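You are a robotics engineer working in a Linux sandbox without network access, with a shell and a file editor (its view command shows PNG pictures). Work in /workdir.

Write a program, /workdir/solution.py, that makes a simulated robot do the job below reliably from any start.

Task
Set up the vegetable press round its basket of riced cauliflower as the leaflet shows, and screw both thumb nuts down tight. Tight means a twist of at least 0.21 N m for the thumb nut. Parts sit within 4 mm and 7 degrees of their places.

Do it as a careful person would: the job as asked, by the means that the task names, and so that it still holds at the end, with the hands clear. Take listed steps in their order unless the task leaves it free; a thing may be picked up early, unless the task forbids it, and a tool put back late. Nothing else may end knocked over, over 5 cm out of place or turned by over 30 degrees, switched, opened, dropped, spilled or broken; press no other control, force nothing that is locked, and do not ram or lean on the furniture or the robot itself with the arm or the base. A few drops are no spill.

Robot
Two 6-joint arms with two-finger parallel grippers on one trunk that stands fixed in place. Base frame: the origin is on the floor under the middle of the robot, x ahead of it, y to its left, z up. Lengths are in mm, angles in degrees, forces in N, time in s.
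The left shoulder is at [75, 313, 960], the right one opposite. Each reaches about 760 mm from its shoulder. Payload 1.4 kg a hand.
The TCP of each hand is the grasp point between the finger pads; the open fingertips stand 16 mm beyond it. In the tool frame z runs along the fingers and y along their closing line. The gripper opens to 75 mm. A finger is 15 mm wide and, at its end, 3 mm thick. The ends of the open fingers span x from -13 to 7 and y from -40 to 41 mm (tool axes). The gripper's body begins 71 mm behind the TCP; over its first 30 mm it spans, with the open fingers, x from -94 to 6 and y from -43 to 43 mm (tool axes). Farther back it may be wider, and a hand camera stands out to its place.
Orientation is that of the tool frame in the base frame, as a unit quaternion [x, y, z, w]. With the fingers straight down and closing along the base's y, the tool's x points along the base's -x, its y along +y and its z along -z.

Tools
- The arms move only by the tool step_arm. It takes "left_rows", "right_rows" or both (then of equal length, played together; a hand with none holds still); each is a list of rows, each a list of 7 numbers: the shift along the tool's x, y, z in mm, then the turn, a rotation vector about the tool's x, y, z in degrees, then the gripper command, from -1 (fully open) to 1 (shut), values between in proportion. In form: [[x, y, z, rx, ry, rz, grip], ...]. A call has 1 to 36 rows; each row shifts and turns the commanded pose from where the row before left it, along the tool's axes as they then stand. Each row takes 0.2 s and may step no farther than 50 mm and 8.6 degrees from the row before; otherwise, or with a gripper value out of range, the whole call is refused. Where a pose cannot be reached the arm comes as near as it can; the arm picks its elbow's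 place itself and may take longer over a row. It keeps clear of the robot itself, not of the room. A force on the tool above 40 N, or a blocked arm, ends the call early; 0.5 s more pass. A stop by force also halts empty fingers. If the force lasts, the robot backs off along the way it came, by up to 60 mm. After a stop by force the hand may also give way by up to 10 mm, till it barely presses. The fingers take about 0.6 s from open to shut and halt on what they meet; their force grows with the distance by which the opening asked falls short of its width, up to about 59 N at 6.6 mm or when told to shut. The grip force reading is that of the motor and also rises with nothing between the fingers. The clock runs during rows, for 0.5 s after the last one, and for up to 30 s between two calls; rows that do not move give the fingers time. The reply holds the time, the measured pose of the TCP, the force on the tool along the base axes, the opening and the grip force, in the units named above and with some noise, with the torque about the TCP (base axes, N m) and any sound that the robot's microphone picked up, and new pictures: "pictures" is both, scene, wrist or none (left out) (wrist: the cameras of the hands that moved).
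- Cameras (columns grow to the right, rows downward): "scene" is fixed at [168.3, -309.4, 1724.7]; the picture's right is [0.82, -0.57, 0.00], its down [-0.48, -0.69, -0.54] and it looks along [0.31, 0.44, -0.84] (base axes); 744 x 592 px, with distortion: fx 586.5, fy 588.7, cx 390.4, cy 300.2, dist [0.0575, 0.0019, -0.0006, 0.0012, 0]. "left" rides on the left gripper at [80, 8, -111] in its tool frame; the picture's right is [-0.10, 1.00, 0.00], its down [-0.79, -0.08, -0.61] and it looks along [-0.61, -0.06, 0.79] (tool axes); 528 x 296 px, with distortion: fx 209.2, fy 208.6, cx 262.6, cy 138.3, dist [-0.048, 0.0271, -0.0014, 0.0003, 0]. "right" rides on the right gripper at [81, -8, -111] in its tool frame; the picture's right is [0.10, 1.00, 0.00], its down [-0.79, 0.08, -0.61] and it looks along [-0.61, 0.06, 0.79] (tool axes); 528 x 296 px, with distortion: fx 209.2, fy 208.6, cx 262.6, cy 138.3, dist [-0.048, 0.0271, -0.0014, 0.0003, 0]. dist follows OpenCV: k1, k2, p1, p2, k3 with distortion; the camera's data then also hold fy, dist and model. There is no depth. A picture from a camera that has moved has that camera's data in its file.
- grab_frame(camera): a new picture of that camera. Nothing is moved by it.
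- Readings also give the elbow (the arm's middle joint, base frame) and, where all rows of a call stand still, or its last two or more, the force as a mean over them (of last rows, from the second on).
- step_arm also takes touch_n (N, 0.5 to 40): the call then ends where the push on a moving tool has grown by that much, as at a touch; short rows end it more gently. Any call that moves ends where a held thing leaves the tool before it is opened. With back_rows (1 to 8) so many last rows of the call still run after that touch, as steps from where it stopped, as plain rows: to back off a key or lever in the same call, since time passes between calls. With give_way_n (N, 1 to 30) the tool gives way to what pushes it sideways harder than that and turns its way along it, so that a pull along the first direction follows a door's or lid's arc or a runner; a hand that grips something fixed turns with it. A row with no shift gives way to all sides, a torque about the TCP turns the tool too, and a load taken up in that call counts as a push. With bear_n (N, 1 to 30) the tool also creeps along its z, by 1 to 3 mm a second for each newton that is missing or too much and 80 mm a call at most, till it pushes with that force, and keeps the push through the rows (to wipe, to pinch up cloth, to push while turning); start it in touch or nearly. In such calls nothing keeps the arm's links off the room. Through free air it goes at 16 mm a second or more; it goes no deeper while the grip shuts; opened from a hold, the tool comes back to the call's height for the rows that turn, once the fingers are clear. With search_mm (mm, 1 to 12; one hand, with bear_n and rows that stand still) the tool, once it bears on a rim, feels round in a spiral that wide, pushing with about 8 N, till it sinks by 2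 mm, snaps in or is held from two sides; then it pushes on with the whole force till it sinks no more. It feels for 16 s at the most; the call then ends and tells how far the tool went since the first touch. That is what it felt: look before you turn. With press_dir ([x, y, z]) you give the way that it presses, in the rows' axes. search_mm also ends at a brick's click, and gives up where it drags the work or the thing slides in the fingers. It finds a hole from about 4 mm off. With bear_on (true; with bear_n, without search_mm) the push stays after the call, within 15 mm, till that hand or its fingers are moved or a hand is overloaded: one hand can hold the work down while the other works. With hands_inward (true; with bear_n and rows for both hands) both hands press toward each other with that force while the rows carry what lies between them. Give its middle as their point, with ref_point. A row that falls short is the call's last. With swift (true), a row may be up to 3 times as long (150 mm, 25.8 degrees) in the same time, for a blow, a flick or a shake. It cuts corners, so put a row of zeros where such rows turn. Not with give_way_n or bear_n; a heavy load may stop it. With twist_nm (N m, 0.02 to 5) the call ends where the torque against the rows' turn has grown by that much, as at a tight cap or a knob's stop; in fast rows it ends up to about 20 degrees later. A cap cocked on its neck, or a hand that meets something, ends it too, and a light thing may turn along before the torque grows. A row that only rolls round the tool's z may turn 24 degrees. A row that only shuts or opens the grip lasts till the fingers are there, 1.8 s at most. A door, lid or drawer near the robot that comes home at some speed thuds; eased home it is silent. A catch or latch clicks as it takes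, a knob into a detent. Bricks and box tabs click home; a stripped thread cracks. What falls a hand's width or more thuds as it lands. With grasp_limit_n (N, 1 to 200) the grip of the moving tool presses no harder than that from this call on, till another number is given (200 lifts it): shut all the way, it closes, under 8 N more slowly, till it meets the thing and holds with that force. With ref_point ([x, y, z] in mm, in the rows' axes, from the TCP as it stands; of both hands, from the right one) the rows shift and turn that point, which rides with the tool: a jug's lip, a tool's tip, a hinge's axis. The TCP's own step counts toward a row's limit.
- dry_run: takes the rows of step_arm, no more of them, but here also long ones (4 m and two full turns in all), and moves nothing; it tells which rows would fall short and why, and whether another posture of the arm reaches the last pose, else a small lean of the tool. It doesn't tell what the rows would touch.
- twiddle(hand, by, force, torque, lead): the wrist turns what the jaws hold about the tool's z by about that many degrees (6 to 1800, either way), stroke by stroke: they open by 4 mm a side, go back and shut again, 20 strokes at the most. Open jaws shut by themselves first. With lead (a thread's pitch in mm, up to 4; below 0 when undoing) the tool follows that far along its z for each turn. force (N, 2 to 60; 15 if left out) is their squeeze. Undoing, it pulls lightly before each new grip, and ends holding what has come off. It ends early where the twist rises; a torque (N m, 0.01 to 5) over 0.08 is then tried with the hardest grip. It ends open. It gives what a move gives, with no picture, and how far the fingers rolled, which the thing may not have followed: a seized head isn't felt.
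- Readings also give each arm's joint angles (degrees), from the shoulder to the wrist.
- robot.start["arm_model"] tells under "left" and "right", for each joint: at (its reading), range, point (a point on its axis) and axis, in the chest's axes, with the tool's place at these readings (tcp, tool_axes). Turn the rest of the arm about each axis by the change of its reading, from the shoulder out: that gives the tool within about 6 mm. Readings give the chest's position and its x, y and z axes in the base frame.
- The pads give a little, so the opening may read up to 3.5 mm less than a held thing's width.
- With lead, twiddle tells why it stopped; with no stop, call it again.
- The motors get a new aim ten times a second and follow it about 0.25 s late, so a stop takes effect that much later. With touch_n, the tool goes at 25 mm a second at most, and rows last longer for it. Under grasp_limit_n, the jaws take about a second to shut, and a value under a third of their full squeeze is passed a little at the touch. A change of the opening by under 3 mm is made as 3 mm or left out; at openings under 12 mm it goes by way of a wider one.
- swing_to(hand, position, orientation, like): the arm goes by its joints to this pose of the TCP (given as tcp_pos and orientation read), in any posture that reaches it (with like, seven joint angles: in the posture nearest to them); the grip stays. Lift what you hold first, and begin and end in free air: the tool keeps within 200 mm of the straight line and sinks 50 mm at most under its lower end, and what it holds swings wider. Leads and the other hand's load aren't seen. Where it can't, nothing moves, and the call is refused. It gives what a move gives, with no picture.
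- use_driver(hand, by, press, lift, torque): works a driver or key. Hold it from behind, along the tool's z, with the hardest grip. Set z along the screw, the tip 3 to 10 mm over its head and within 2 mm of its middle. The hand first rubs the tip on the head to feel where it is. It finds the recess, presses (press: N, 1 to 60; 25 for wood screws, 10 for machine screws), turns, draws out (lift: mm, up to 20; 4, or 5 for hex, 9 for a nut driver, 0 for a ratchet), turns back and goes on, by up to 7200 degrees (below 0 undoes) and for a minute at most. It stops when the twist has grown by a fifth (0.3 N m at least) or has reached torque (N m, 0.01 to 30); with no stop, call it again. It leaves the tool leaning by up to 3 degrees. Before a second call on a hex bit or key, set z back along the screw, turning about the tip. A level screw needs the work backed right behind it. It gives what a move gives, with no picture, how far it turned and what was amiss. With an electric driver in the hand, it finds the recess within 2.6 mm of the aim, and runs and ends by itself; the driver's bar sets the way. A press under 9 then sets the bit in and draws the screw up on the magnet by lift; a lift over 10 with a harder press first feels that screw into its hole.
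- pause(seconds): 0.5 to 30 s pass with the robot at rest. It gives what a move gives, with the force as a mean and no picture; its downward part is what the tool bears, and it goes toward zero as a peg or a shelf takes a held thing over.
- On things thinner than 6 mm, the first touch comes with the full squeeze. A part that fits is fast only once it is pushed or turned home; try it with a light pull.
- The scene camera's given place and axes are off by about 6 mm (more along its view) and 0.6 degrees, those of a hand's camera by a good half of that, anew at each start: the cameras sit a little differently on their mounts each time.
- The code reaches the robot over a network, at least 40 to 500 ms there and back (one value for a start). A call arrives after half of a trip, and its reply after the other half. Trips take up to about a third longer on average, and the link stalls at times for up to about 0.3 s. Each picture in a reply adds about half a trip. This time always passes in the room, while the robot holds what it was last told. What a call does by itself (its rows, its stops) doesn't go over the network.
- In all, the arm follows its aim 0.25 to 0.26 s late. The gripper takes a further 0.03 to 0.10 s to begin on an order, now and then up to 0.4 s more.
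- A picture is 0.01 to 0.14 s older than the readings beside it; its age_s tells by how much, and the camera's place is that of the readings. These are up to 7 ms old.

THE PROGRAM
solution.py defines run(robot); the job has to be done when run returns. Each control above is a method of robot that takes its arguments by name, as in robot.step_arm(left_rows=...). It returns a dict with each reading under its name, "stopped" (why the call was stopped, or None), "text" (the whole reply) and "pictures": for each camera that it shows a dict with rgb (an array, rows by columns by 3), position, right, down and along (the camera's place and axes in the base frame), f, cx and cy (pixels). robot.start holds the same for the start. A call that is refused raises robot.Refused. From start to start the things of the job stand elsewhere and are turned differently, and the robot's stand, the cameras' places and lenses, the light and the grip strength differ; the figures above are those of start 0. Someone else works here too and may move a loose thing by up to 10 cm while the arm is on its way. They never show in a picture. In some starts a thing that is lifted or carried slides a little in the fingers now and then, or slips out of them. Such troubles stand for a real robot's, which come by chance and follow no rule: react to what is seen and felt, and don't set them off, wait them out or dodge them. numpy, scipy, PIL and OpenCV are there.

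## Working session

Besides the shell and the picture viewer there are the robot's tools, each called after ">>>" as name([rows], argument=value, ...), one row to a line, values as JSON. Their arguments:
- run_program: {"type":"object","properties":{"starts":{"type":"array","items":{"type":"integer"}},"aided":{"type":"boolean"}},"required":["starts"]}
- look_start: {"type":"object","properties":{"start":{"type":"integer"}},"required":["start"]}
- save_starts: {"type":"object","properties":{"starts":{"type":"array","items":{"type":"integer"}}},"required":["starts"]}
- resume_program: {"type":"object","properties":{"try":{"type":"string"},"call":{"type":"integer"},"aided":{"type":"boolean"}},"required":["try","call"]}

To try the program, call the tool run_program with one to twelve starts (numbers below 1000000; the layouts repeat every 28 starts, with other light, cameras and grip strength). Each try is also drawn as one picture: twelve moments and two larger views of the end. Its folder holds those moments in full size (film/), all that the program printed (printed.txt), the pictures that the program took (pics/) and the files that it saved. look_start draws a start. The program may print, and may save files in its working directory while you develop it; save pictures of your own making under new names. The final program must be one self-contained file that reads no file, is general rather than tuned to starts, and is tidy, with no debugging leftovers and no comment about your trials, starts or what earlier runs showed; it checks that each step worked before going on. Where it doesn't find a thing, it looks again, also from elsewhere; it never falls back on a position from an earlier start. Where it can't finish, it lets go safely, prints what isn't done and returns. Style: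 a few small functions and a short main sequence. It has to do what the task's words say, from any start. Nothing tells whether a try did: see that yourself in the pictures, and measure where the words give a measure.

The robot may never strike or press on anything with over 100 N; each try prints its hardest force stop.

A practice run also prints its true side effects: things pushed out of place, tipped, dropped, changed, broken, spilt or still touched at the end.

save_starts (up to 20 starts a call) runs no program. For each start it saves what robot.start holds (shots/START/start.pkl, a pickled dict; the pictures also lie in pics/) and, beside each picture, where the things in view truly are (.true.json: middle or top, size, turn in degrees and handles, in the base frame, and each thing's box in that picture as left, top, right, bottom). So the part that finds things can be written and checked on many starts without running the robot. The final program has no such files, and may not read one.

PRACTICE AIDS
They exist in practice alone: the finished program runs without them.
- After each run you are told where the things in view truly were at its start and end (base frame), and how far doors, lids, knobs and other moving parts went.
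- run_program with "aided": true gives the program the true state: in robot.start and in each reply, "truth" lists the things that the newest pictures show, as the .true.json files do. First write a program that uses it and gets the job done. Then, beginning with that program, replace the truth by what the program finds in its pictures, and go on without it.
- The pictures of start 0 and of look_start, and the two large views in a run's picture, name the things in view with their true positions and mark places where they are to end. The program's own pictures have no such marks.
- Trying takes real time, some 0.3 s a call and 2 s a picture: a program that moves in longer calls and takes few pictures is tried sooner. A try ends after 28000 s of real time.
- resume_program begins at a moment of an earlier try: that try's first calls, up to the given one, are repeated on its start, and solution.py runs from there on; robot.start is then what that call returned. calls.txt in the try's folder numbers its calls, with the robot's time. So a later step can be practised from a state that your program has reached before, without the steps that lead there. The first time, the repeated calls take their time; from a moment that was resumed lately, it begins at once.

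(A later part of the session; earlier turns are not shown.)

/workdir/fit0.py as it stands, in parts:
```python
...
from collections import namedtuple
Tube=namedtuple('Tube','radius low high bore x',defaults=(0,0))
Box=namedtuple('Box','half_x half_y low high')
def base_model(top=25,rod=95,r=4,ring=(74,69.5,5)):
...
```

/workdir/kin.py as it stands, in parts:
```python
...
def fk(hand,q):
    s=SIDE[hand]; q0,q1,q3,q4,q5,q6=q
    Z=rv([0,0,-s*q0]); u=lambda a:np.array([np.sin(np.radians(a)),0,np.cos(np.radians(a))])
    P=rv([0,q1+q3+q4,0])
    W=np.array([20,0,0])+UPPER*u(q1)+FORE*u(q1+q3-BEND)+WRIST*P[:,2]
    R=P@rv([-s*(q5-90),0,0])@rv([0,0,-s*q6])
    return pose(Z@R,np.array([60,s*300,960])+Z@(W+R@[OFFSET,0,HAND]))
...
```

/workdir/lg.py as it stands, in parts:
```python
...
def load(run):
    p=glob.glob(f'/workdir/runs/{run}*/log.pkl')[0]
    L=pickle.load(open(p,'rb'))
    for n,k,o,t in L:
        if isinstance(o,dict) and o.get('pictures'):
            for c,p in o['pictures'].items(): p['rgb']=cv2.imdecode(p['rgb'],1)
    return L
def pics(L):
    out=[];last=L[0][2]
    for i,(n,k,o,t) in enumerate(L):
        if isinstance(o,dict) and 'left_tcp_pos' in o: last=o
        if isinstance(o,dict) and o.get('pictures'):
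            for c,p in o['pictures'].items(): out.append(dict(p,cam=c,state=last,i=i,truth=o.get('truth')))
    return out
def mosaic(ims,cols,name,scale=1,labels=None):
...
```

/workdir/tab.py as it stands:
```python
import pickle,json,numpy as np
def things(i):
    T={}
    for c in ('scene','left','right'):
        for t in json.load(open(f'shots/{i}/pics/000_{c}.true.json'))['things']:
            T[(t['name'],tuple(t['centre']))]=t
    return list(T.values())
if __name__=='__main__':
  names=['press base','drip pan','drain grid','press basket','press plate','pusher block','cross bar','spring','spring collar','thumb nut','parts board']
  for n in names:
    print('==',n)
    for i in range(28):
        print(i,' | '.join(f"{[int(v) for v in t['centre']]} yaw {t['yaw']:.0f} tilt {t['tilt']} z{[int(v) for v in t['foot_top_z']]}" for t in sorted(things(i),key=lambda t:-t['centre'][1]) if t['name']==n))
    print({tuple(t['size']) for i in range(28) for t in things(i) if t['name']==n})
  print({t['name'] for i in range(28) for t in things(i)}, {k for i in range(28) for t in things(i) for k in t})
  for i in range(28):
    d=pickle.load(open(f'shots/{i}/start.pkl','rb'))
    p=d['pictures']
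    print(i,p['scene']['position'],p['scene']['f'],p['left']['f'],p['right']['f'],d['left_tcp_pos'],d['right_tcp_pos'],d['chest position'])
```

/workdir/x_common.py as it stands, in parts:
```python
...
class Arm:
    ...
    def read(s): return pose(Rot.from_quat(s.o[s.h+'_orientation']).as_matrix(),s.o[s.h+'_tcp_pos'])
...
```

View /workdir/start0/pics/000_scene.png

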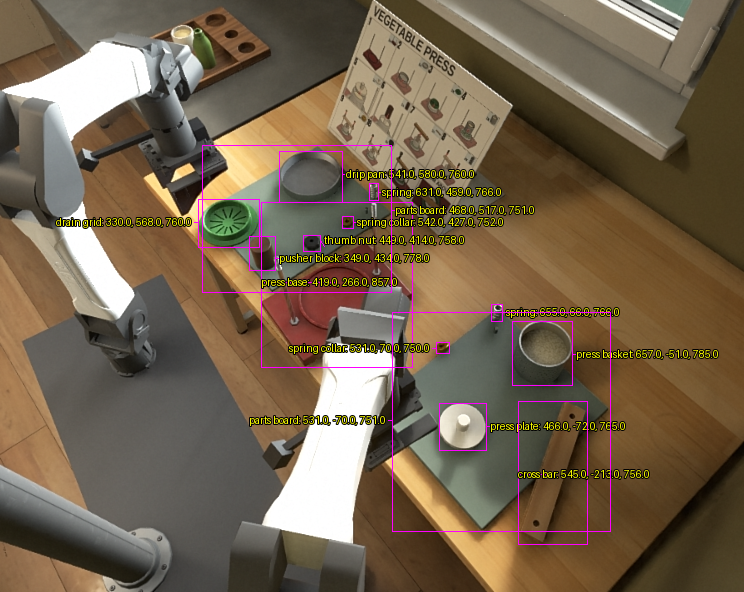

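View /workdir/v/leaf18.png

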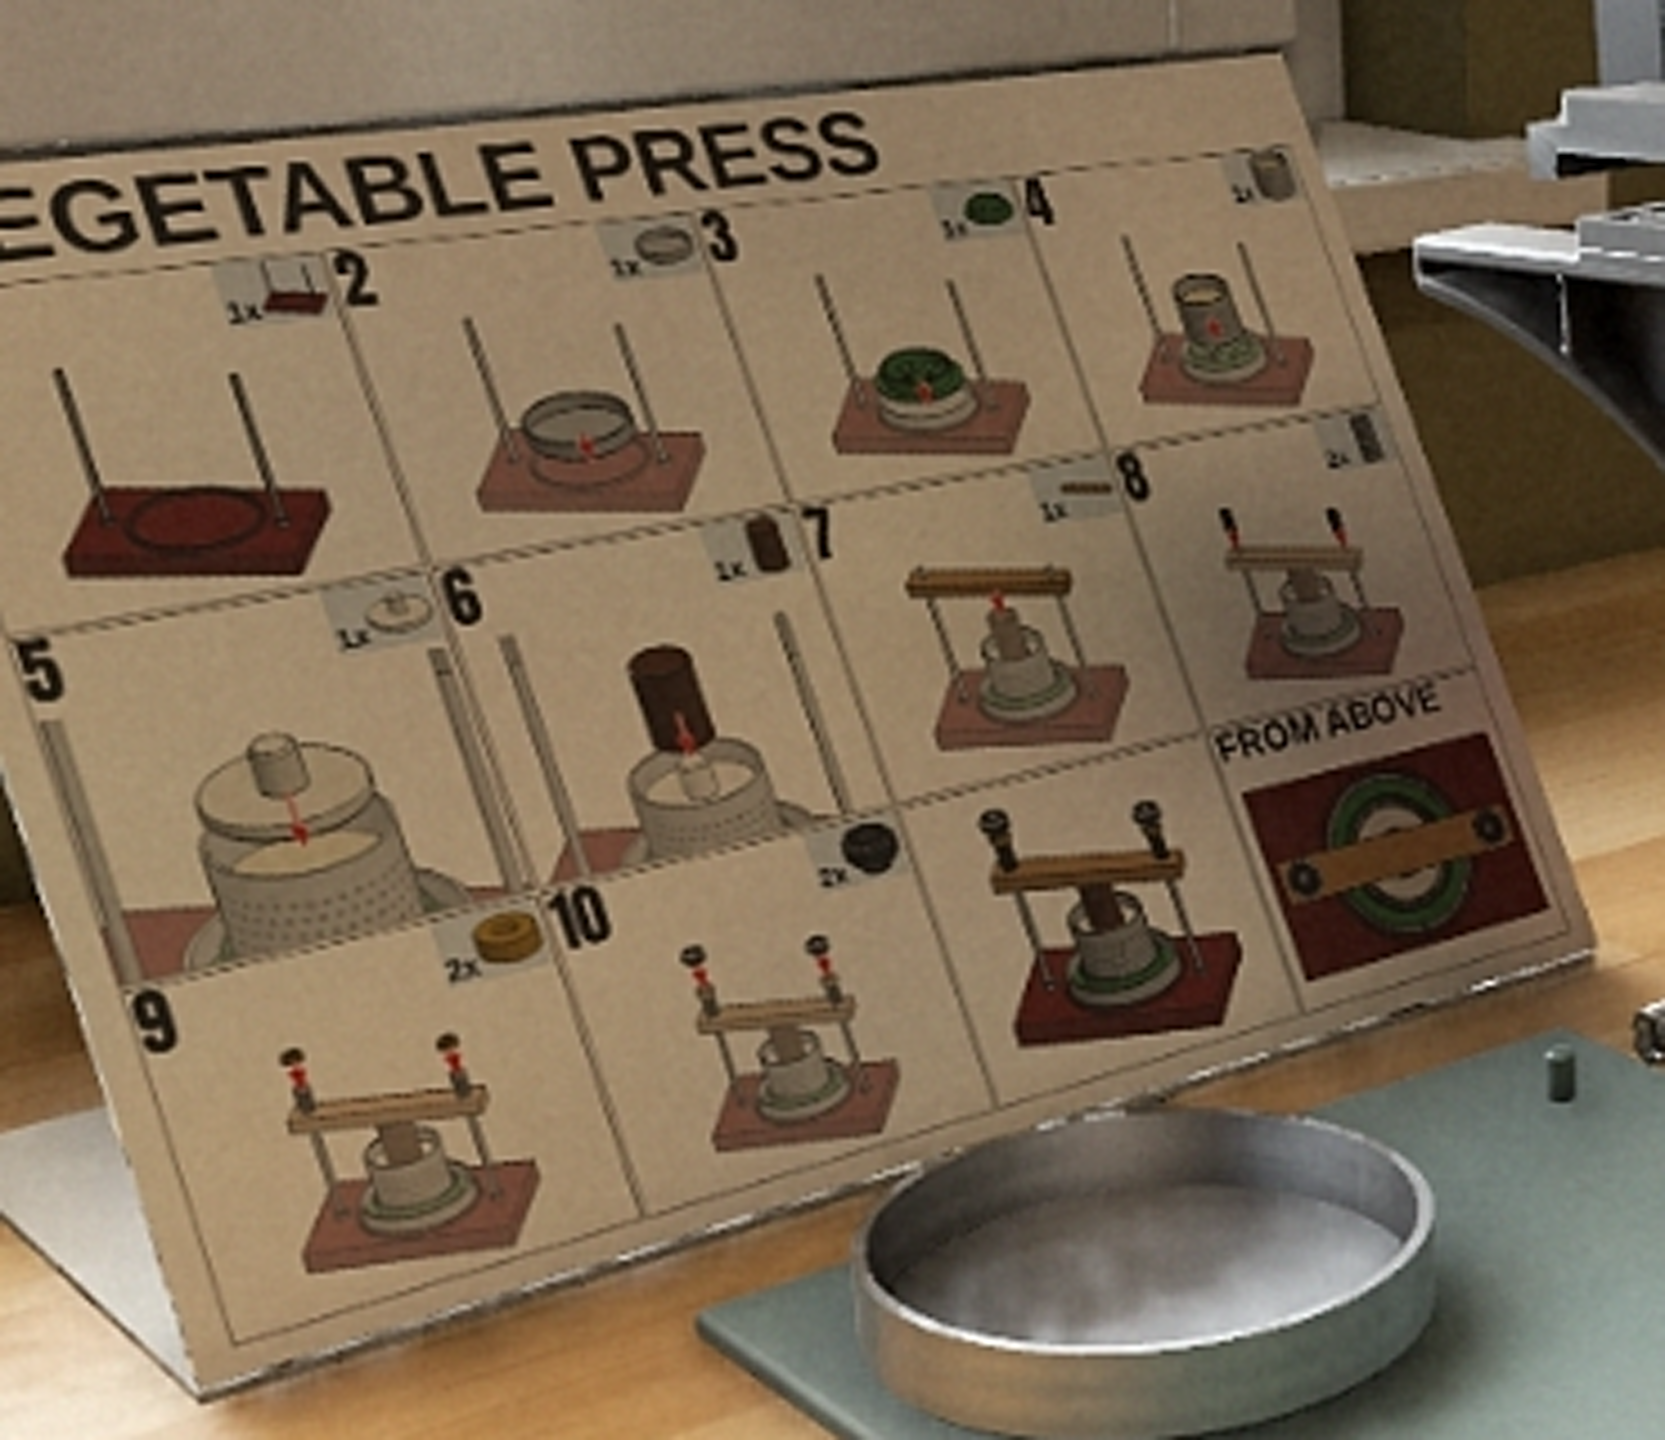

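```bash
cd /workdir && python3 -c "
from lg import *
P=pics(load('005'))[3:]
mosaic([p['rgb'] for p in P[:12]],3,'a')
from tab import things
for t in things(13): print(t)
"; cat runs/005_start13/printed.txt | tail -40
```

```text
{'name': 'press base', 'centre': [426.0, 58.0, 857.0], 'size': [250.0, 160.0, 235.0], 'yaw': -167.0, 'tilt': 0, 'foot_top_z': [740.0, 975.0], 'box': [379, 57, 565, 271]}
{'name': 'drip pan', 'centre': [505.0, 391.0, 760.0], 'size': [136.0, 136.0, 24.0], 'yaw': -92.0, 'tilt': 0, 'foot_top_z': [748.0, 772.0], 'box': [514, 154, 559, 201]}
{'name': 'drain grid', 'centre': [298.0, 484.0, 760.0], 'size': [125.0, 125.0, 24.0], 'yaw': 87.0, 'tilt': 7, 'foot_top_z': [740.0, 779.0]}
{'name': 'press basket', 'centre': [543.0, -263.0, 785.0], 'size': [90.0, 90.0, 74.0], 'yaw': -1.0, 'tilt': 0, 'foot_top_z': [748.0, 822.0], 'box': [249, 134, 294, 188]}
{'name': 'press plate', 'centre': [332.0, -242.0, 765.0], 'size': [80.0, 80.0, 34.0], 'yaw': -92.0, 'tilt': 0, 'foot_top_z': [748.0, 782.0], 'box': [279, 31, 327, 81]}
{'name': 'pusher block', 'centre': [294.0, 323.0, 778.0], 'size': [42.0, 42.0, 60.0], 'yaw': -170.0, 'tilt': 0, 'foot_top_z': [748.0, 808.0]}
{'name': 'cross bar', 'centre': [418.0, -408.0, 754.0], 'size': [232.0, 36.0, 18.0], 'yaw': 6.0, 'tilt': 8, 'foot_top_z': [740.0, 768.0], 'box': [185, 21, 222, 144]}
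{'name': 'spring', 'centre': [503.0, 268.0, 766.0], 'size': [17.0, 17.0, 36.0], 'yaw': 51.0, 'tilt': 0, 'foot_top_z': [748.0, 784.0], 'box': [495, 162, 521, 179]}
{'name': 'spring collar', 'centre': [468.0, 218.0, 752.0], 'size': [22.0, 22.0, 9.0], 'yaw': 105.0, 'tilt': 0, 'foot_top_z': [748.0, 757.0], 'box': [484, 147, 500, 157]}
{'name': 'spring', 'centre': [589.0, -173.0, 748.0], 'size': [17.0, 17.0, 36.0], 'yaw': -88.0, 'tilt': 90, 'foot_top_z': [737.0, 760.0], 'box': [300, 161, 310, 176]}
{'name': 'spring collar', 'centre': [257.0, -114.0, 752.0], 'size': [22.0, 22.0, 9.0], 'yaw': -36.0, 'tilt': 0, 'foot_top_z': [748.0, 757.0], 'box': [386, 11, 405, 29]}
{'name': 'thumb nut', 'centre': [388.0, 241.0, 758.0], 'size': [31.0, 31.0, 21.0], 'yaw': -92.0, 'tilt': 0, 'foot_top_z': [748.0, 769.0], 'box': [528, 115, 558, 133]}
{'name': 'thumb nut', 'centre': [405.0, -100.0, 754.0], 'size': [31.0, 31.0, 21.0], 'yaw': 132.0, 'tilt': 46, 'foot_top_z': [735.0, 772.0], 'box': [357, 100, 376, 115]}
{'name': 'parts board', 'centre': [422.0, 340.0, 751.0], 'size': [270.0, 315.0, 22.0], 'yaw': -92.0, 'tilt': 0, 'foot_top_z': [740.0, 762.0], 'box': [449, 78, 559, 194]}
{'name': 'parts board', 'centre': [397.0, -249.0, 751.0], 'size': [270.0, 315.0, 22.0], 'yaw': -92.0, 'tilt': 0, 'foot_top_z': [740.0, 762.0], 'box': [218, -22, 398, 160]}
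{'name': 'press leaflet', 'centre': [717.0, 355.0, 873.0], 'size': [420.0, 193.0, 265.0], 'yaw': -90.0, 'tilt': 0, 'foot_top_z': [740.0, 1005.0], 'box': [407, 190, 571, 310]}
UNREACHABLE [ 0.  9. 84. 90. 93. -2.] -1.841388729866523
UNREACHABLE [ 14.  54.  37.  88.  90. -18.] -0.3168459953690217
UNREACHABLE [-18.  13.  78.  88.  90. -18.] -0.45488506561102326
UNREACHABLE [ 0. 10. 82. 88. 90.  0.] -0.17728229638127857
(array([ 43.51519316,   3.74812955,  81.26633376,  84.53226548,
        79.18179275, -45.49227614]), array(3.46773452))
(array([ 43.68627821,   3.58996353,  81.46510273,  83.97903064,
       100.29804874,  42.69513643]), array(4.02096936))
(array([43.59986652,  2.34782772, 83.05741415, 79.59903487, 89.63765244,
       -1.35244312]), array(8.40096513))
(array([ 43.71344822,   8.79840958,  75.41271315, 101.93928974,
       103.70756924, 114.45339716]), array(-13.93928974))
UNREACHABLE [ 44.   9.  75. 102. 104. 114.] -13.939289737917434
UNREACHABLE [ 44.   9.  75. 102. 104. 114.] -13.939289737917434
```

View /workdir/v/a.png

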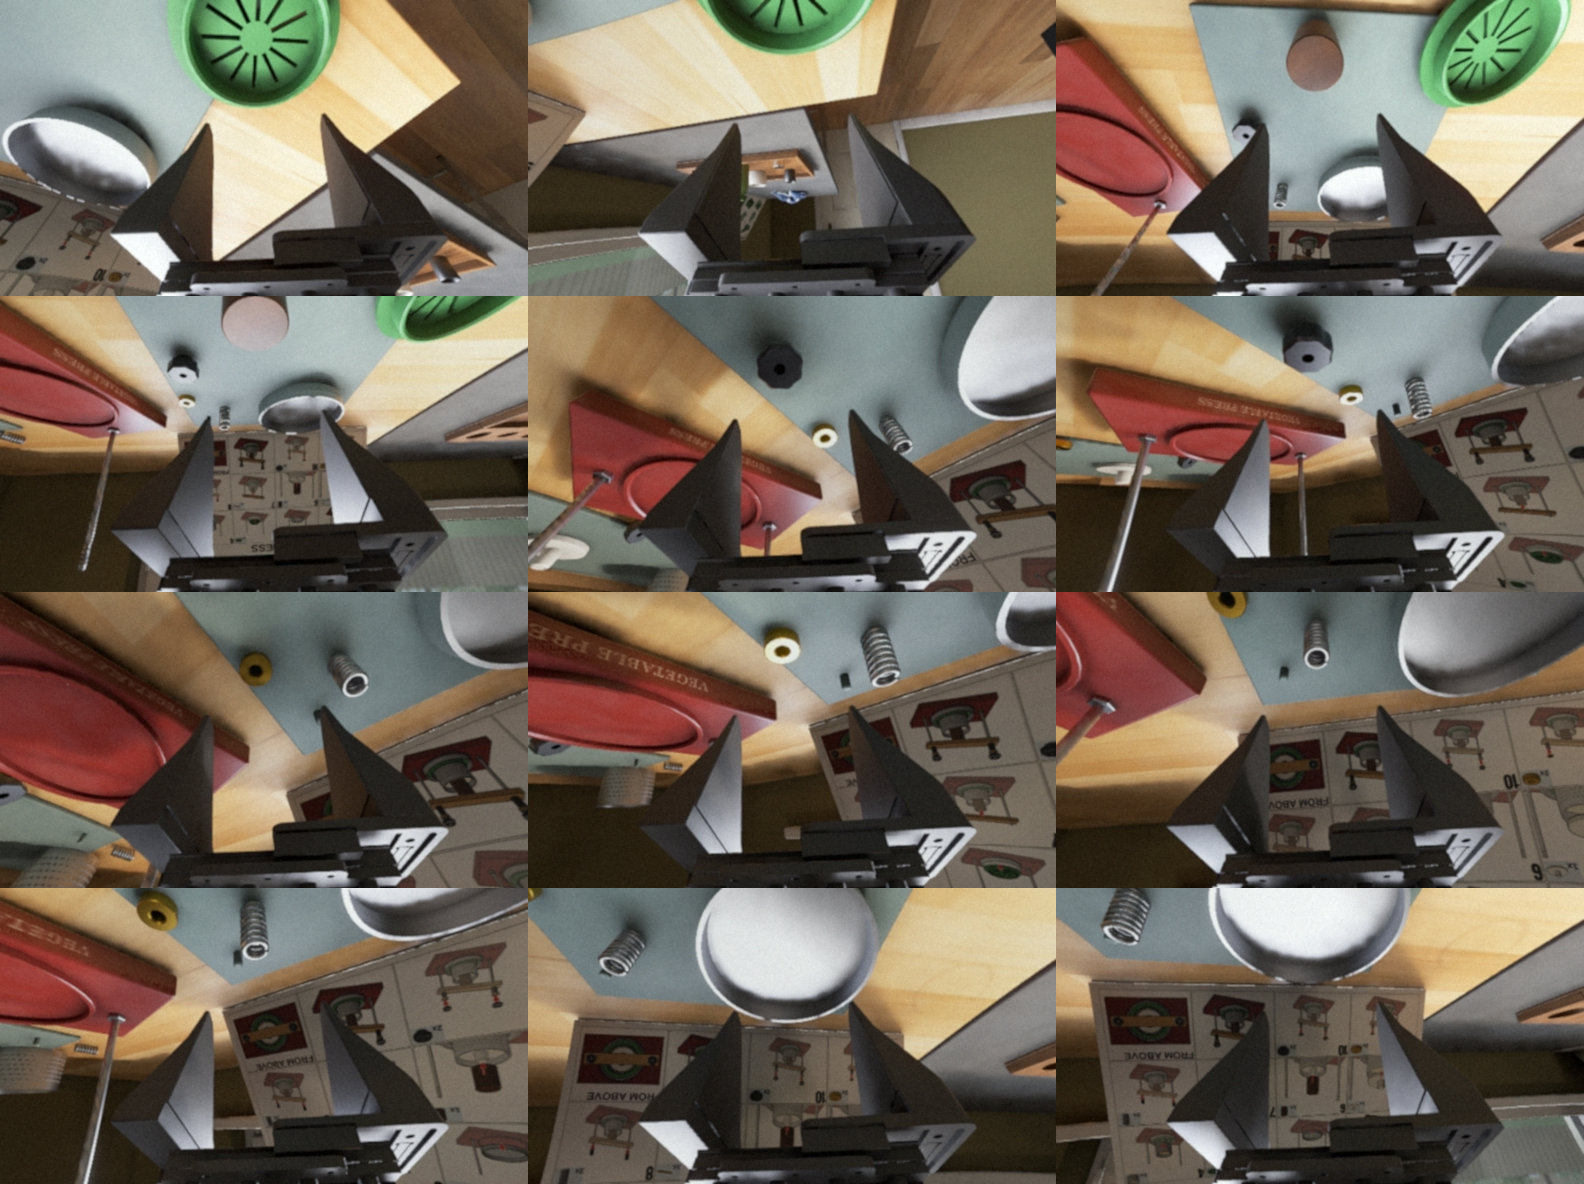

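```bash
mkdir -p /workdir/src && cd /workdir && cat > src/a_shapes.py <<'EOF'
"""Sets up the vegetable press as its leaflet shows and screws both thumb nuts down tight.

Lengths are in mm, angles in degrees; a pose is a 4 x 4 matrix in the base frame.
"""
from collections import namedtuple

import cv2
import numpy as np
from numpy.linalg import inv, norm
from scipy.sparse.csgraph import dijkstra
from scipy.spatial.distance import cdist
from scipy.spatial.transform import Rotation


class Failed(Exception):
    """A step did not work."""


# ---------------------------------------------------------------- poses

def frame(x=0, y=0, z=0, roll=0, pitch=0, yaw=0):
    """The pose with this place and these turns; arrays give an array of poses."""
    x, y, z, *turns = np.broadcast_arrays(x, y, z, roll, pitch, yaw)
    (a, b, c), (d, e, f) = np.cos(np.radians(turns)), np.sin(np.radians(turns))
    cells = [c * b, c * e * d - f * a, c * e * a + f * d, x,
             f * b, f * e * d + c * a, f * e * a - c * d, y,
             -e, b * d, b * a, z, 0 * a, 0 * a, 0 * a, 0 * a + 1]
    return np.stack(cells, -1).reshape(x.shape + (4, 4))


def rigid(rotation, place):
    pose = np.zeros(np.shape(place)[:-1] + (4, 4))
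    pose[..., :3, :3], pose[..., :3, 3], pose[..., 3, 3] = rotation, place, 1
    return pose


def carry(pose, points):
    """Points given in the pose's frame, in the frame around it."""
    return points @ np.swapaxes(pose[..., :3, :3], -1, -2) + pose[..., None, :3, 3]


def step_between(a, b):
    """Shift and rotation vector that lead from pose a to pose b, in a's axes."""
    change = inv(a) @ b
    return np.concatenate([change[..., :3, 3], Rotation.from_matrix(change[..., :3, :3]).as_rotvec(True)], -1)


def stepped(pose, step):
    return pose @ rigid(Rotation.from_rotvec(step[..., 3:], True).as_matrix(), step[..., :3])


def line(a, b, shift, turn):
    """Poses from a to b, no more than that shift and turn apart."""
    step = step_between(a, b)
    count = int(max(norm(step[:3]) / shift, norm(step[3:]) / turn)) + 1
    return stepped(a, np.linspace(0, 1, count + 1)[:, None] * step)


def combos(*ranges):
    return [grid.ravel() for grid in np.meshgrid(*ranges, indexing='ij')]


def heading(vector):
    return np.degrees(np.arctan2(vector[..., 1], vector[..., 0]))


def lean(pose):
    return np.degrees(np.arccos(np.clip(pose[..., 2, 2], -1, 1)))


# ---------------------------------------------------------------- things

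TABLE, BOARD, ROD_TOP, ROD_X = 740, 748, 235, 96
Tube = namedtuple('Tube', 'radius low high bore x', defaults=(0, 0))
Box = namedtuple('Box', 'half_x half_y low high')
SHAPES = {
    'base': [Box(125, 80, 0, 24), Tube(74, 24, 29, 70), Tube(4, 24, ROD_TOP, 0, ROD_X), Tube(4, 24, ROD_TOP, 0, -ROD_X)],
    'drip pan': [Tube(68, 0, 24, 64.5), Tube(64.5, 0, 3)],
    'drain grid': [Tube(50.2, 0, 24, 46), Tube(62.5, 3.3, 7)],
    'basket': [Tube(45, 0, 74, 42), Tube(42, 0, 46.5)],
    'press plate': [Tube(40, 0, 6.5), Tube(10.5, 6.5, 34)],
    'pusher block': [Tube(21, 0, 60)],
    'cross bar': [Box(116, 18, 0, 18)],
    'spring': [Tube(8.5, 0, 36, 5.7)],
    'collar': [Tube(11, 0, 9, 4.7)],
    'thumb nut': [Tube(8, 0, 9.5, 4), Tube(15.5, 9.5, 21, 4)],
    'board': [Box(135, 157.5, 0, 8)],
    'leaflet': [Box(210, 96, 0, 265)],
    'stand': [Box(200, 400, 0, 925)],
}


class Thing:
    """A known shape whose pose has its origin in the middle of its foot."""

    def __init__(self, name, pose):
        self.name, self.pose, self.shape = name, pose, SHAPES[name]
        self.height = max(solid.high for solid in self.shape)

    def distance(self, points):
        x, y, z = np.moveaxis((points - self.pose[:3, 3]) @ self.pose[:3, :3], -1, 0)
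        least = np.inf
        for solid in self.shape:
            if isinstance(solid, Box):
                aside = corner(abs(x) - solid.half_x, abs(y) - solid.half_y)
            else:
                out = np.hypot(x - solid.x, y)
                aside = np.maximum(out - solid.radius, solid.bore - out) if solid.bore else out - solid.radius
            least = np.minimum(least, corner(aside, np.maximum(solid.low - z, z - solid.high)))
        return least

    def skin(self, spacing=10):
        """Points along the thing's outer edges, in its own frame."""
        points = []
        for solid in self.shape:
            if isinstance(solid, Box):
                x, y = combos(np.linspace(-1, 1, int(2 * solid.half_x / spacing)) * solid.half_x, [-solid.half_y, solid.half_y])
            else:
                around = np.linspace(0, 2 * np.pi, 4 + int(6 * solid.radius / spacing), False)
                x, y = solid.x + solid.radius * np.cos(around), solid.radius * np.sin(around)
            points += [np.c_[x, y, 0 * x + z] for z in (solid.low, solid.high)]
        return np.vstack(points)


def corner(a, b):
    """Signed distance to a corner from the signed distances to its two faces."""
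    return np.hypot(np.maximum(a, 0), np.maximum(b, 0)) + np.minimum(np.maximum(a, b), 0)
EOF
cat > src/b_arm.py <<'EOF'


# ---------------------------------------------------------------- the arms

UPPER, FORE, BEND, WRIST, HAND, ASIDE = 264, 252.3, 13.75, 73.8, 166.2, 43.9
LIMITS = np.array([[-148, 173], [-88, 118], [2, 175], [-88, 88], [2, 178], [-118, 118]])
OPEN = 75
# Sections of a finger in tool axes: z, thickness, x of its back edge. Its front edge is straight.
BLADE = np.array([[15.8, 2.4, -4.7], [8, 3.9, -12.2], [0, 5.3, -18.7], [-10, 7, -25], [-20, 11, -31.5],
                  [-30, 15.2, -38], [-40, 19.4, -46], [-56, 24, -93]])
FRONT = 6.6
PAD = frame(1, 0, 12)
# Balls (x, y, z, radius) that cover the upper arm, the forearm, the wrist and the hand.
LINK_BALLS = [
    [[0, 0, z, 55] for z in (130, 200, 264)],
    [[0, 0, z, 50] for z in (70, 130, 190, 252)],
    [[0, 0, 74, 45], [-40, 0, 74, 42], [-72, 0, 74, 42]],
    [[x, y, -84, 22] for x in (-80, -56, -32, -8) for y in (-30, 0, 30)] + [[-44, 0, z, 38] for z in (-115, -145)]
    + [[x, 0, -120, 13] for x in (0, 15, 30, 45, 60, 72)] + [[91, y, -124, 23] for y in (-6, 6)],
]


def links(side, joints):
    """Poses of the upper arm, the forearm, the wrist and the tool."""
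    swing, shoulder, elbow, bend, tip, roll = np.moveaxis(joints, -1, 0)
    upper = frame(60, side * 300, 960, yaw=-side * swing) @ frame(20, pitch=shoulder)
    fore = upper @ frame(z=UPPER, pitch=elbow - BEND)
    wrist = fore @ frame(z=FORE, pitch=bend + BEND)
    hand = wrist @ frame(z=WRIST, roll=side * (90 - tip)) @ frame(yaw=-side * roll)
    return upper, fore, wrist, hand @ frame(ASIDE, 0, HAND)


def solve_joints(side, tool):
    """Joint angles for a tool pose, and the degrees left to the nearest limit (below 0: out of reach)."""
    wrist = (tool @ [-ASIDE, 0, -HAND, 1])[..., :3] - [60, side * 300, 960]
    axes = frame(yaw=-heading(wrist)) @ tool
    pitch = np.arctan2(axes[..., 0, 2], axes[..., 2, 2]) % (2 * np.pi)
    out = np.hypot(wrist[..., 0], wrist[..., 1]) - 20 - WRIST * np.sin(pitch)
    up = wrist[..., 2] - WRIST * np.cos(pitch)
    elbow = np.arccos(np.clip((out ** 2 + up ** 2 - UPPER ** 2 - FORE ** 2) / (2 * UPPER * FORE), -1, 1))
    shoulder = np.arctan2(out, up) - np.arctan2(FORE * np.sin(elbow), UPPER + FORE * np.cos(elbow))
    angles = [-side * np.radians(heading(wrist)), shoulder, elbow, pitch - shoulder - elbow,
              side * np.arcsin(np.clip(axes[..., 1, 2], -1, 1)), -side * np.arctan2(axes[..., 1, 0], axes[..., 1, 1])]
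    joints = np.degrees(np.stack(angles, -1)) + [0, 0, BEND, -BEND, 90, 0]
    spare = np.minimum(joints - LIMITS[:, 0], LIMITS[:, 1] - joints).min(-1)
    return joints, np.minimum(spare, (np.degrees(elbow) - 15) / 2)


def finger_balls(width):
    balls = []
    for z, thickness, back in BLADE:
        radius = thickness / 2
        for x in np.linspace(FRONT - radius, back + radius, int((FRONT - back) / (4 + radius)) + 1):
            balls += [[x, side * (width / 2 + radius), min(z, BLADE[0, 0] - radius), radius * 1.15] for side in (1, -1)]
    return np.array(balls)


class Arm:
    """One arm: where its tool truly is, where it can go, and how it gets there."""

    def __init__(self, robot, name):
        self.robot, self.name, self.side = robot, name, 1 if name == 'left' else -1
        self.reply, self.opening = robot.start, OPEN
        self.offsets = np.zeros(6)
        self.load = self.hold = None

    def reading(self, key):
        return np.array(self.reply[f'{self.name}_{key}'])

    @property
    def read_pose(self):
        return rigid(Rotation.from_quat(self.reading('orientation')).as_matrix(), self.reading('tcp_pos'))

    @property
    def pose(self):
        return links(self.side, solve_joints(self.side, self.read_pose)[0] + self.offsets)[-1]

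    def as_read(self, poses):
        """What the motors read when the tool truly has these poses."""
        return links(self.side, solve_joints(self.side, poses)[0] - self.offsets)[-1]

    def spare(self, poses):
        return solve_joints(self.side, self.as_read(poses))[1].clip(None, solve_joints(self.side, poses)[1] + 4)

    def balls(self, poses, width):
        """Middles and radii of the balls that cover the arm at these tool poses."""
        frames = links(self.side, solve_joints(self.side, poses)[0])[:3] + (poses, poses)
        groups = [np.array(group) for group in LINK_BALLS] + [finger_balls(width)]
        middles = [carry(pose, group[:, :3]) for pose, group in zip(frames, groups)]
        return np.concatenate(middles, -2), np.vstack(groups)[:, 3]

    def distance(self, points):
        middles, radii = self.balls(self.pose, self.opening)
        return (cdist(points.reshape(-1, 3), middles) - radii).min(1).reshape(points.shape[:-1]) - 15

    def gap(self, poses, obstacles, width, load=None):
        """The least gap between the arm (with the points of its load) and anything else at each pose."""
        least = np.where(self.spare(poses) > 1.5, 99., -99)
        within = least > 0
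        if within.any():
            middles, radii = self.balls(poses[within], width)
            if load is not None:
                middles = np.concatenate([middles, carry(poses[within], load)], 1)
                radii = np.r_[radii, np.zeros(len(load))]
            nearest = middles[..., 2] - TABLE
            for obstacle in obstacles:
                nearest = np.minimum(nearest, obstacle.distance(middles))
            least[within] = (nearest - radii).min(1)
        return least

    def route(self, goal, obstacles):
        """Poses to pass through on a free way to the goal; what is held stays as upright as it is."""
        start, rng = self.pose, np.random.default_rng(0)
        load = carry(self.hold, self.load.skin()) if self.load else None
        ends = np.array([start, goal])
        end_gaps = self.gap(ends, obstacles, self.opening, load)

        def free(poses):
            from_ends = cdist(poses[:, :3, 3], ends[:, :3, 3])
            wanted = np.minimum(end_gaps - 1 + from_ends / 5, 15).min(1).clip(-5, None)
            return self.gap(poses, obstacles, self.opening, load) >= wanted

        if free(line(start, goal, 10, 3)).all():
            return [goal]
        for count in (150, 600, 2000):
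            share = rng.uniform(-.5, 1.5, (count, 1)).clip(0, 1)
            stops = stepped(start, share * step_between(start, goal))
            scale = rng.uniform(0, 1, count)
            stops = stops if self.load else stops @ frame(pitch=scale * rng.normal(0, 25, count))
            stops[:, :3, :3] = (frame(yaw=scale * rng.normal(0, 30, count)) @ stops)[:, :3, :3]
            stops[:, :3, 3] += scale[:, None] * rng.normal([-40, 0, 130], [100, 100, 100], (count, 3))
            stops = np.concatenate([ends, stops[free(stops)][:150]])
            spots = np.c_[stops[:, :3, 3], 100 * stops[:, :3, :3].reshape(-1, 9)]
            costs, known = cdist(spots, spots) + 60, set()
            for _ in range(400):
                lengths, before = dijkstra(costs, indices=0, return_predecessors=True)
                if np.isinf(lengths[1]):
                    break
                way = [1]
                while way[0]:
                    way.insert(0, before[way[0]])
                for a, b in set(zip(way, way[1:])) - known:
                    if not free(line(stops[a], stops[b], 10, 3)).all():
                        costs[a, b] = costs[b, a] = np.inf
                        break
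                    known.add((a, b))
                else:
                    return list(stops[way[1:]])
        raise Failed(f'no free way for the {self.name} arm')

    def play(self, steps, **options):
        """Runs rows of shifts and turns at the present opening; returns why they stopped early, if they did."""
        rows = [[*map(float, step), 1 - 2 * float(self.opening) / OPEN] for step in steps]
        for first in range(0, len(rows), 36):
            self.reply = self.robot.step_arm(**{f'{self.name}_rows': rows[first:first + 36]}, **options)
            if self.reply['stopped']:
                return self.reply['stopped']

    def follow(self, stops, pace=30, **options):
        """Moves in straight lines through the stops."""
        poses = [self.pose]
        for stop in stops:
            poses += list(line(poses[-1], stop, pace, 7)[1:])
        poses = self.as_read(np.array(poses))
        return self.play(step_between(poses[:-1], poses[1:]), **options)

    def settle(self, goal, within=1.0):
        """Corrects for the joints' friction until the tool is that near to the goal."""
        for _ in range(6):
            miss = step_between(self.pose, goal)
            if norm(miss[:3]) < within and norm(miss[3:]) < 1.5 * within:
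                break
            self.follow([goal])

    def travel(self, goal, obstacles):
        if self.follow(self.route(goal, obstacles)):
            raise Failed(f'the {self.name} arm met something')

    def set_opening(self, opening, **options):
        self.opening = opening
        self.play([np.zeros(6)], **options)
        return float(self.reading('width'))
EOF
cat > dev.py <<'EOF'
import glob,pickle,json,time,sys
for _f in sorted(glob.glob('/workdir/src/*.py')): exec(compile(open(_f).read(),_f,'exec'))
np.set_printoptions(suppress=True,linewidth=200,precision=2)
NAMES={'press base':'base','press basket':'basket','spring collar':'collar','parts board':'board','press leaflet':'leaflet'}
def true_things(lst):
    out=[]
    for t in lst:
        n=NAMES.get(t['name'],t['name'])
        T=frame(*t['centre'],yaw=t['yaw'],pitch=t['tilt'])@frame(z=-t['size'][2]/2)
        if n in('base','board'): T[2,3]=740
        elif t['tilt']==0: T[2,3]=t['foot_top_z'][0]
        th=Thing(n,T);th.raw=t;out.append(th)
    return out
def layout(i):
    T={}
    for c in ('scene','left','right'):
        for t in json.load(open(f'/workdir/shots/{i%28}/pics/000_{c}.true.json'))['things']: T[(t['name'],tuple(t['centre']))]=t
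    return true_things(T.values())
class Fake:
    def __init__(s,i): s.start=pickle.load(open(f'/workdir/shots/{i}/start.pkl','rb'))
EOF
python3 -c "
from dev import *
import kin
r=Fake(13);a=Arm(r,'right')
q=np.array([10,20,70,50,100,30.]);print(abs(links(-1,q)[-1]-kin.fk('right',q)).max(),solve_joints(-1,kin.fk('right',q)))
print(len(finger_balls(40)))
th=layout(13)+[Thing('stand',frame(-75))]
t=time.time();print(a.gap(a.pose[None],th,75),time.time()-t)
g=frame(500,80,1010,pitch=130,yaw=40);print(a.gap(g[None],th,75))
t=time.time();w=a.route(g,th+[Arm(r,'left')]);print([x[:3,3] for x in w],time.time()-t)
for i in range(28): print(i,len(layout(i)),end=' ')
"

```

```text
1.1368683772161603e-13 (array([ 10.,  20.,  70.,  50., 100.,  30.]), np.float64(20.62499999999997))
72
[108.69] 0.002144336700439453
[29.91]
[array([ 500.,   80., 1010.])] 0.017313718795776367
0 15 1 16 2 16 3 15 4 15 5 16 6 15 7 16 8 16 9 15 10 15 11 16 12 16 13 16 14 15 15 15 16 14 17 15 18 15 19 15 20 16 21 15 22 16 23 15 24 15 25 15 26 15 27 16 
```

```bash
cd /workdir
cat > xdev.py <<'EOF'
import pickle, time
np.set_printoptions(suppress=True,linewidth=200,precision=2)
NAMES={'press base':'base','press basket':'basket','spring collar':'collar','parts board':'board','press leaflet':'leaflet'}
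def true_things(lst):
    out=[]
    for t in lst:
        n=NAMES.get(t['name'],t['name'])
        T=frame(*t['centre'],yaw=t['yaw'],pitch=t['tilt'])@frame(z=-t['size'][2]/2)
        if n in('base','board'): T[2,3]=740
        elif t['tilt']==0: T[2,3]=t['foot_top_z'][0]
        th=Thing(n,T);th.raw=t;out.append(th)
    return out
def layout(i):
    import json
    T={}
    for c in ('scene','left','right'):
        for t in json.load(open(f'/workdir/shots/{i%28}/pics/000_{c}.true.json'))['things']: T[(t['name'],tuple(t['centre']))]=t
    return true_things(T.values())
def say(a,t=''):
    o=a.reply
    print(f'[{a.robot.calls}]',t,a.name[0],a.pose[:3,3].round(1),o[a.name+'_wrist_force'],o[a.name+'_wrist_torque'],o[a.name+'_width'],o[a.name+'_gripper_force'],o['stopped'] or '',[l for l in o['text'].split('\n') if l and not l.startswith(('left','right','chest','time'))] or '')
def run(robot):
    r=Rec(robot)
    try: main(r)
    finally: r.save()
EOF
cat > rec.py <<'EOF'
import pickle, time as _time, cv2 as _cv2
class Rec:
    def __init__(s, robot):
        s.r=robot; s.start=robot.start; s.Refused=robot.Refused; s.log=[('start',{},s._pack(robot.start),_time.time())]; s.calls=0
    def _pack(s,o):
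        if not isinstance(o,dict): return o
        o=dict(o)
        if o.get('pictures'):
            o['pictures']={c:{**p,'rgb':_cv2.imencode('.png',p['rgb'])[1]} for c,p in o['pictures'].items()}
        return o
    def __getattr__(s,n):
        f=getattr(s.r,n)
        def g(**k):
            o=f(**k); s.calls+=1; s.log.append((n,k,s._pack(o),_time.time())); return o
        return g
    def note(s,**k): s.log.append(('note',k,{},_time.time()))
    def save(s): pickle.dump(s.log,open('log.pkl','wb'))
EOF
cat > mk.sh <<'EOF'
#!/bin/bash
cat src/*.py rec.py xdev.py "$@" > solution.py
EOF
cat > x3.py <<'EOF'
def main(r):
    t0=time.time()
    seen=true_things(r.start['truth'])
    i=min(range(28),key=lambda i:sum(min(norm(a.pose[:3,3]-b.pose[:3,3]) for b in layout(i)) for a in seen))
    th=layout(i)+[Thing('stand',frame(-75))];base=[t for t in th if t.name=='base'][0]
    print('layout',i,'t0',t0)
    arms=[Arm(r,'left'),Arm(r,'right')]
    for a in arms:
        T=a.pose;T[2,3]=1050;a.follow([T]);a.follow([frame(250,a.side*430,1070,pitch=165,yaw=a.side*20)])
    rng=np.random.default_rng(i)
    for a,b in (arms,arms[::-1]):
        home=a.pose;N=6000
        rad=heading(base.pose[:3,3]-[60,300*a.side,0])
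        T=frame(*(base.pose[:3,3]+rng.uniform([-260,-330,70],[100,330,380],(N,3))).T,pitch=180-rng.uniform(-30,70,N),yaw=rad+rng.uniform(-110,110,N))@frame(roll=rng.normal(0,8,N))
        c=(inv(T)@(base.pose@[0,0,24,1]))[:,:3]-[80,0,-111]
        d=c@[-.61,0,.79];u=c[:,1]/d;v=(c@[-.79,0,-.61])/d
        T=T[(d>130)&(abs(u)<.8)&(v<-.1)&(v>-.55)]
        T=T[a.gap(T,th+[b],75)>45]
        q=solve_joints(a.side,T)[0];pick=[0]
        while len(pick)<20: pick.append(cdist(q,q[pick]).min(1).argmax())
        cur=solve_joints(a.side,a.pose)[0]
        while pick:
            k=min(pick,key=lambda k:norm(q[k]-cur));pick.remove(k);cur=q[k]
            class Fat:
                def __init__(s,o):s.o=o
                def distance(s,p):return s.o.distance(p)-25
            try: a.travel(T[k],[Fat(o) for o in th]+[b])
            except Failed as e: print(e);continue
            a.play([np.zeros(6)]*2);r.grab_frame(camera=a.name)
        a.travel(home,[Fat(o) for o in th]+[b])
    print('t1',time.time(),time.time()-t0,r.calls)
EOF
./mk.sh x3.py
```

```text
(no output)
```

>>> run_program(starts=[13,2,7,20], aided=true)

```text
start 13: the program crashed; ended at 42 s after 31 calls; force stops 0; side effects: none; picture: runs/006_start13/film.png
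truly, at the start (base frame, mm): press base middle [426.0, 58.0, 857.0], turned -167.0 degrees; drip pan middle [505.0, 391.0, 760.0], turned -92.0 degrees; drain grid middle [298.0, 484.0, 760.0], turned 87.0 degrees; press basket middle [543.0, -263.0, 785.0], turned -1.0 degrees; press plate middle [332.0, -242.0, 765.0], turned -92.0 degrees; pusher block middle [294.0, 323.0, 778.0], turned -170.0 degrees; cross bar middle [418.0, -408.0, 754.0], turned 6.0 degrees; spring middle [503.0, 268.0, 766.0], turned 51.0 degrees; spring collar middle [468.0, 218.0, 752.0], turned 105.0 degrees; spring middle [589.0, -173.0, 748.0], turned -88.0 degrees; spring collar middle [257.0, -114.0, 752.0], turned -36.0 degrees; thumb nut middle [388.0, 241.0, 758.0], turned -92.0 degrees; thumb nut middle [405.0, -100.0, 754.0], turned 132.0 degrees; parts board middle [422.0, 340.0, 751.0], turned -92.0 degrees; parts board middle [397.0, -249.0, 751.0], turned -92.0 degrees; press leaflet middle [717.0, 355.0, 873.0], turned -90.0 degrees
truly, at the end (base frame, mm): press base middle [426.0, 58.0, 857.0], turned -167.0 degrees; drip pan middle [505.0, 391.0, 760.0], turned -92.0 degrees; press basket middle [543.0, -263.0, 785.0], turned -1.0 degrees; press plate middle [332.0, -242.0, 765.0], turned -92.0 degrees; pusher block middle [294.0, 323.0, 778.0], turned -170.0 degrees; cross bar middle [418.0, -408.0, 754.0], turned 6.0 degrees; spring middle [503.0, 268.0, 766.0], turned 51.0 degrees; spring collar middle [468.0, 218.0, 752.0], turned 105.0 degrees; spring middle [589.0, -173.0, 748.0], turned -88.0 degrees; spring collar middle [257.0, -114.0, 752.0], turned -36.0 degrees; thumb nut middle [388.0, 241.0, 758.0], turned -92.0 degrees; thumb nut middle [405.0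, -100.0, 754.0], turned 132.0 degrees; parts board middle [422.0, 340.0, 751.0], turned -92.0 degrees; parts board middle [397.0, -249.0, 751.0], turned -92.0 degrees
layout 13 t0 1798997475.4762692
no free way for the left arm
no free way for the left arm
no free way for the left arm
no free way for the left arm
no free way for the left arm
no free way for the left arm
no free way for the left arm
no free way for the left arm
no free way for the left arm
no free way for the left arm
no free way for the left arm
Traceback (most recent call last):
  File "solution.py", line 350, in run
    try: main(r)
         ~~~~^^^
  File "solution.py", line 381, in main
    a.travel(home,[Fat(o) for o in th]+[b])
    ~~~~~~~~^^^^^^^^^^^^^^^^^^^^^^^^^^^^^^^
  File "solution.py", line 303, in travel
    if self.follow(self.route(goal, obstacles)):
                   ~~~~~~~~~~^^^^^^^^^^^^^^^^^
  File "solution.py", line 276, in route
    raise Failed(f'no free way for the {self.name} arm')
<run_path>.Failed: no free way for the left arm

start 2: the program ran to its end; ended at 203 s after 126 calls; force stops 0; side effects: none; picture: runs/006_start2/film.png
truly, at the start (base frame, mm): press base middle [451.0, 33.0, 857.0], turned -88.0 degrees; drip pan middle [502.0, 382.0, 760.0], turned -88.0 degrees; drain grid middle [298.0, 433.0, 760.0], turned -144.0 degrees; press basket middle [525.0, -257.0, 785.0], turned -88.0 degrees; press plate middle [375.0, -262.0, 765.0], turned -88.0 degrees; pusher block middle [310.0, 261.0, 778.0], turned -148.0 degrees; cross bar middle [492.0, -413.0, 756.0], turned -43.0 degrees; spring middle [575.0, 260.0, 766.0], turned -116.0 degrees; spring collar middle [447.0, 204.0, 752.0], turned 0.0 degrees; spring middle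 [606.0, -225.0, 758.0], turned -9.0 degrees; spring collar middle [483.0, -164.0, 752.0], turned -88.0 degrees; thumb nut middle [396.0, 224.0, 758.0], turned -88.0 degrees; thumb nut middle [410.0, -142.0, 758.0], turned -47.0 degrees; parts board middle [441.0, -265.0, 751.0], turned -88.0 degrees; parts board middle [423.0, 325.0, 751.0], turned -88.0 degrees; press leaflet middle [699.0, 326.0, 873.0], turned -89.0 degrees
truly, at the end (base frame, mm): press base middle [451.0, 33.0, 857.0], turned -88.0 degrees; drip pan middle [502.0, 382.0, 760.0], turned -88.0 degrees; drain grid middle [298.0, 433.0, 760.0], turned -144.0 degrees; press basket middle [525.0, -257.0, 785.0], turned -88.0 degrees; press plate middle [375.0, -262.0, 765.0], turned -88.0 degrees; pusher block middle [310.0, 261.0, 778.0], turned -148.0 degrees; cross bar middle [492.0, -413.0, 756.0], turned -43.0 degrees; spring middle [575.0, 260.0, 766.0], turned -116.0 degrees; spring collar middle [447.0, 204.0, 752.0], turned 0.0 degrees; spring middle [606.0, -225.0, 758.0], turned -9.0 degrees; spring collar middle [483.0, -164.0, 752.0], turned -88.0 degrees; thumb nut middle [410.0, -142.0, 758.0], turned -47.0 degrees; parts board middle [423.0, 325.0, 751.0], turned -88.0 degrees; parts board middle [441.0, -265.0, 751.0], turned -88.0 degrees
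layout 2 t0 1798997475.4668999
t1 1798997612.7803516 137.31345224380493 126

start 7: the program crashed; ended at 94 s after 59 calls; force stops 0; side effects: none; picture: runs/006_start7/film.png
truly, at the start (base frame, mm): press base middle [404.0, 186.0, 857.0], turned 28.0 degrees; drip pan middle [431.0, 552.0, 760.0], turned -84.0 degrees; drain grid middle [230.0, 567.0, 760.0], turned -50.0 degrees; press basket middle [613.0, -77.0, 782.0], turned -77.0 degrees; press plate middle [363.0, -96.0, 765.0], turned -86.0 degrees; pusher block middle [281.0, 405.0, 778.0], turned -158.0 degrees; cross bar middle [391.0, -251.0, 755.0], turned 31.0 degrees; spring middle [536.0, 427.0, 758.0], turned 64.0 degrees; spring collar middle [202.0, 371.0, 749.0], turned 92.0 degrees; spring middle [531.0, -142.0, 766.0], turned -65.0 degrees; spring collar middle [438.0, 17.0, 752.0], turned -44.0 degrees; thumb nut middle [393.0, 330.0, 756.0], turned 0.0 degrees; thumb nut middle [310.0, -8.0, 758.0], turned -139.0 degrees; parts board middle [357.0, 489.0, 751.0], turned -84.0 degrees; parts board middle [428.0, -96.0, 751.0], turned -86.0 degrees; press leaflet middle [662.0, 520.0, 873.0], turned -84.0 degrees
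truly, at the end (base frame, mm): press base middle [404.0, 186.0, 857.0], turned 28.0 degrees; drip pan middle [431.0, 552.0, 760.0], turned -84.0 degrees; drain grid middle [230.0, 567.0, 760.0], turned -50.0 degrees; press basket middle [613.0, -77.0, 782.0], turned -77.0 degrees; press plate middle [363.0, -96.0, 765.0], turned -86.0 degrees; pusher block middle [281.0, 405.0, 778.0], turned -158.0 degrees; cross bar middle [391.0, -251.0, 755.0], turned 31.0 degrees; spring middle [536.0, 427.0, 758.0], turned 64.0 degrees; spring collar middle [202.0, 371.0, 749.0], turned 92.0 degrees; spring middle [531.0, -142.0, 766.0], turned -65.0 degrees; spring collar middle [438.0, 17.0, 752.0], turned -44.0 degrees; thumb nut middle [393.0, 330.0, 756.0], turned 0.0 degrees; thumb nut middle [310.0, -8.0, 758.0], turned -139.0 degrees; parts board middle [357.0, 489.0, 751.0], turned -84.0 degrees; parts board middle [428.0, -96.0, 751.0], turned -86.0 degrees
layout 7 t0 1798997475.4731815
no free way for the left arm
no free way for the left arm
no free way for the right arm
no free way for the right arm
no free way for the right arm
no free way for the right arm
no free way for the right arm
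no free way for the right arm
no free way for the right arm
no free way for the right arm
no free way for the right arm
no free way for the right arm
no free way for the right arm
no free way for the right arm
no free way for the right arm
no free way for the right arm
no free way for the right arm
no free way for the right arm
no free way for the right arm
no free way for the right arm
no free way for the right arm
no free way for the right arm
Traceback (most recent call last):
  File "solution.py", line 350, in run
    try: main(r)
         ~~~~^^^
  File "solution.py", line 381, in main
    a.travel(home,[Fat(o) for o in th]+[b])
    ~~~~~~~~^^^^^^^^^^^^^^^^^^^^^^^^^^^^^^^
  File "solution.py", line 303, in travel
    if self.follow(self.route(goal, obstacles)):
                   ~~~~~~~~~~^^^^^^^^^^^^^^^^^
  File "solution.py", line 276, in route
    raise Failed(f'no free way for the {self.name} arm')
<run_path>.Failed: no free way for the right arm

start 20: the program ran to its end; ended at 213 s after 126 calls; force stops 0; side effects: none; picture: runs/006_start20/film.png
truly, at the start (base frame, mm): press base middle [350.0, 100.0, 857.0], turned -153.0 degrees; drip pan middle [441.0, 448.0, 760.0], turned -90.0 degrees; drain grid middle [276.0, 448.0, 760.0], turned -90.0 degrees; press basket middle [625.0, -139.0, 777.0], turned -177.0 degrees; press plate middle [295.0, -192.0, 765.0], turned -90.0 degrees; pusher block middle [241.0, 334.0, 778.0], turned -39.0 degrees; cross bar middle [359.0, -297.0, 757.0], turned 0.0 degrees; spring middle [447.0, 304.0, 766.0], turned -125.0 degrees; spring collar middle [406.0, 293.0, 752.0], turned -90.0 degrees; spring middle [545.0, -60.0, 748.0], turned -168.0 degrees; spring collar middle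 [316.0, -53.0, 749.0], turned 96.0 degrees; thumb nut middle [244.0, 270.0, 758.0], turned 177.0 degrees; thumb nut middle [242.0, -92.0, 758.0], turned 103.0 degrees; parts board middle [360.0, -197.0, 751.0], turned -90.0 degrees; parts board middle [361.0, 393.0, 751.0], turned -90.0 degrees; press leaflet middle [634.0, 428.0, 873.0], turned -89.0 degrees
truly, at the end (base frame, mm): press base middle [350.0, 100.0, 857.0], turned -153.0 degrees; drip pan middle [441.0, 448.0, 760.0], turned -90.0 degrees; drain grid middle [276.0, 448.0, 760.0], turned -90.0 degrees; press basket middle [625.0, -139.0, 777.0], turned -177.0 degrees; press plate middle [295.0, -192.0, 765.0], turned -90.0 degrees; pusher block middle [241.0, 334.0, 778.0], turned -39.0 degrees; cross bar middle [359.0, -297.0, 757.0], turned 0.0 degrees; spring middle [447.0, 304.0, 766.0], turned -125.0 degrees; spring collar middle [406.0, 293.0, 752.0], turned -90.0 degrees; spring middle [545.0, -60.0, 748.0], turned -168.0 degrees; spring collar middle [316.0, -53.0, 749.0], turned 96.0 degrees; thumb nut middle [244.0, 270.0, 758.0], turned 177.0 degrees; thumb nut middle [242.0, -92.0, 758.0], turned 103.0 degrees; parts board middle [361.0, 393.0, 751.0], turned -90.0 degrees; parts board middle [360.0, -197.0, 751.0], turned -90.0 degrees
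layout 20 t0 1798997475.4769804
t1 1798997621.7521336 146.2751533985138 126
```

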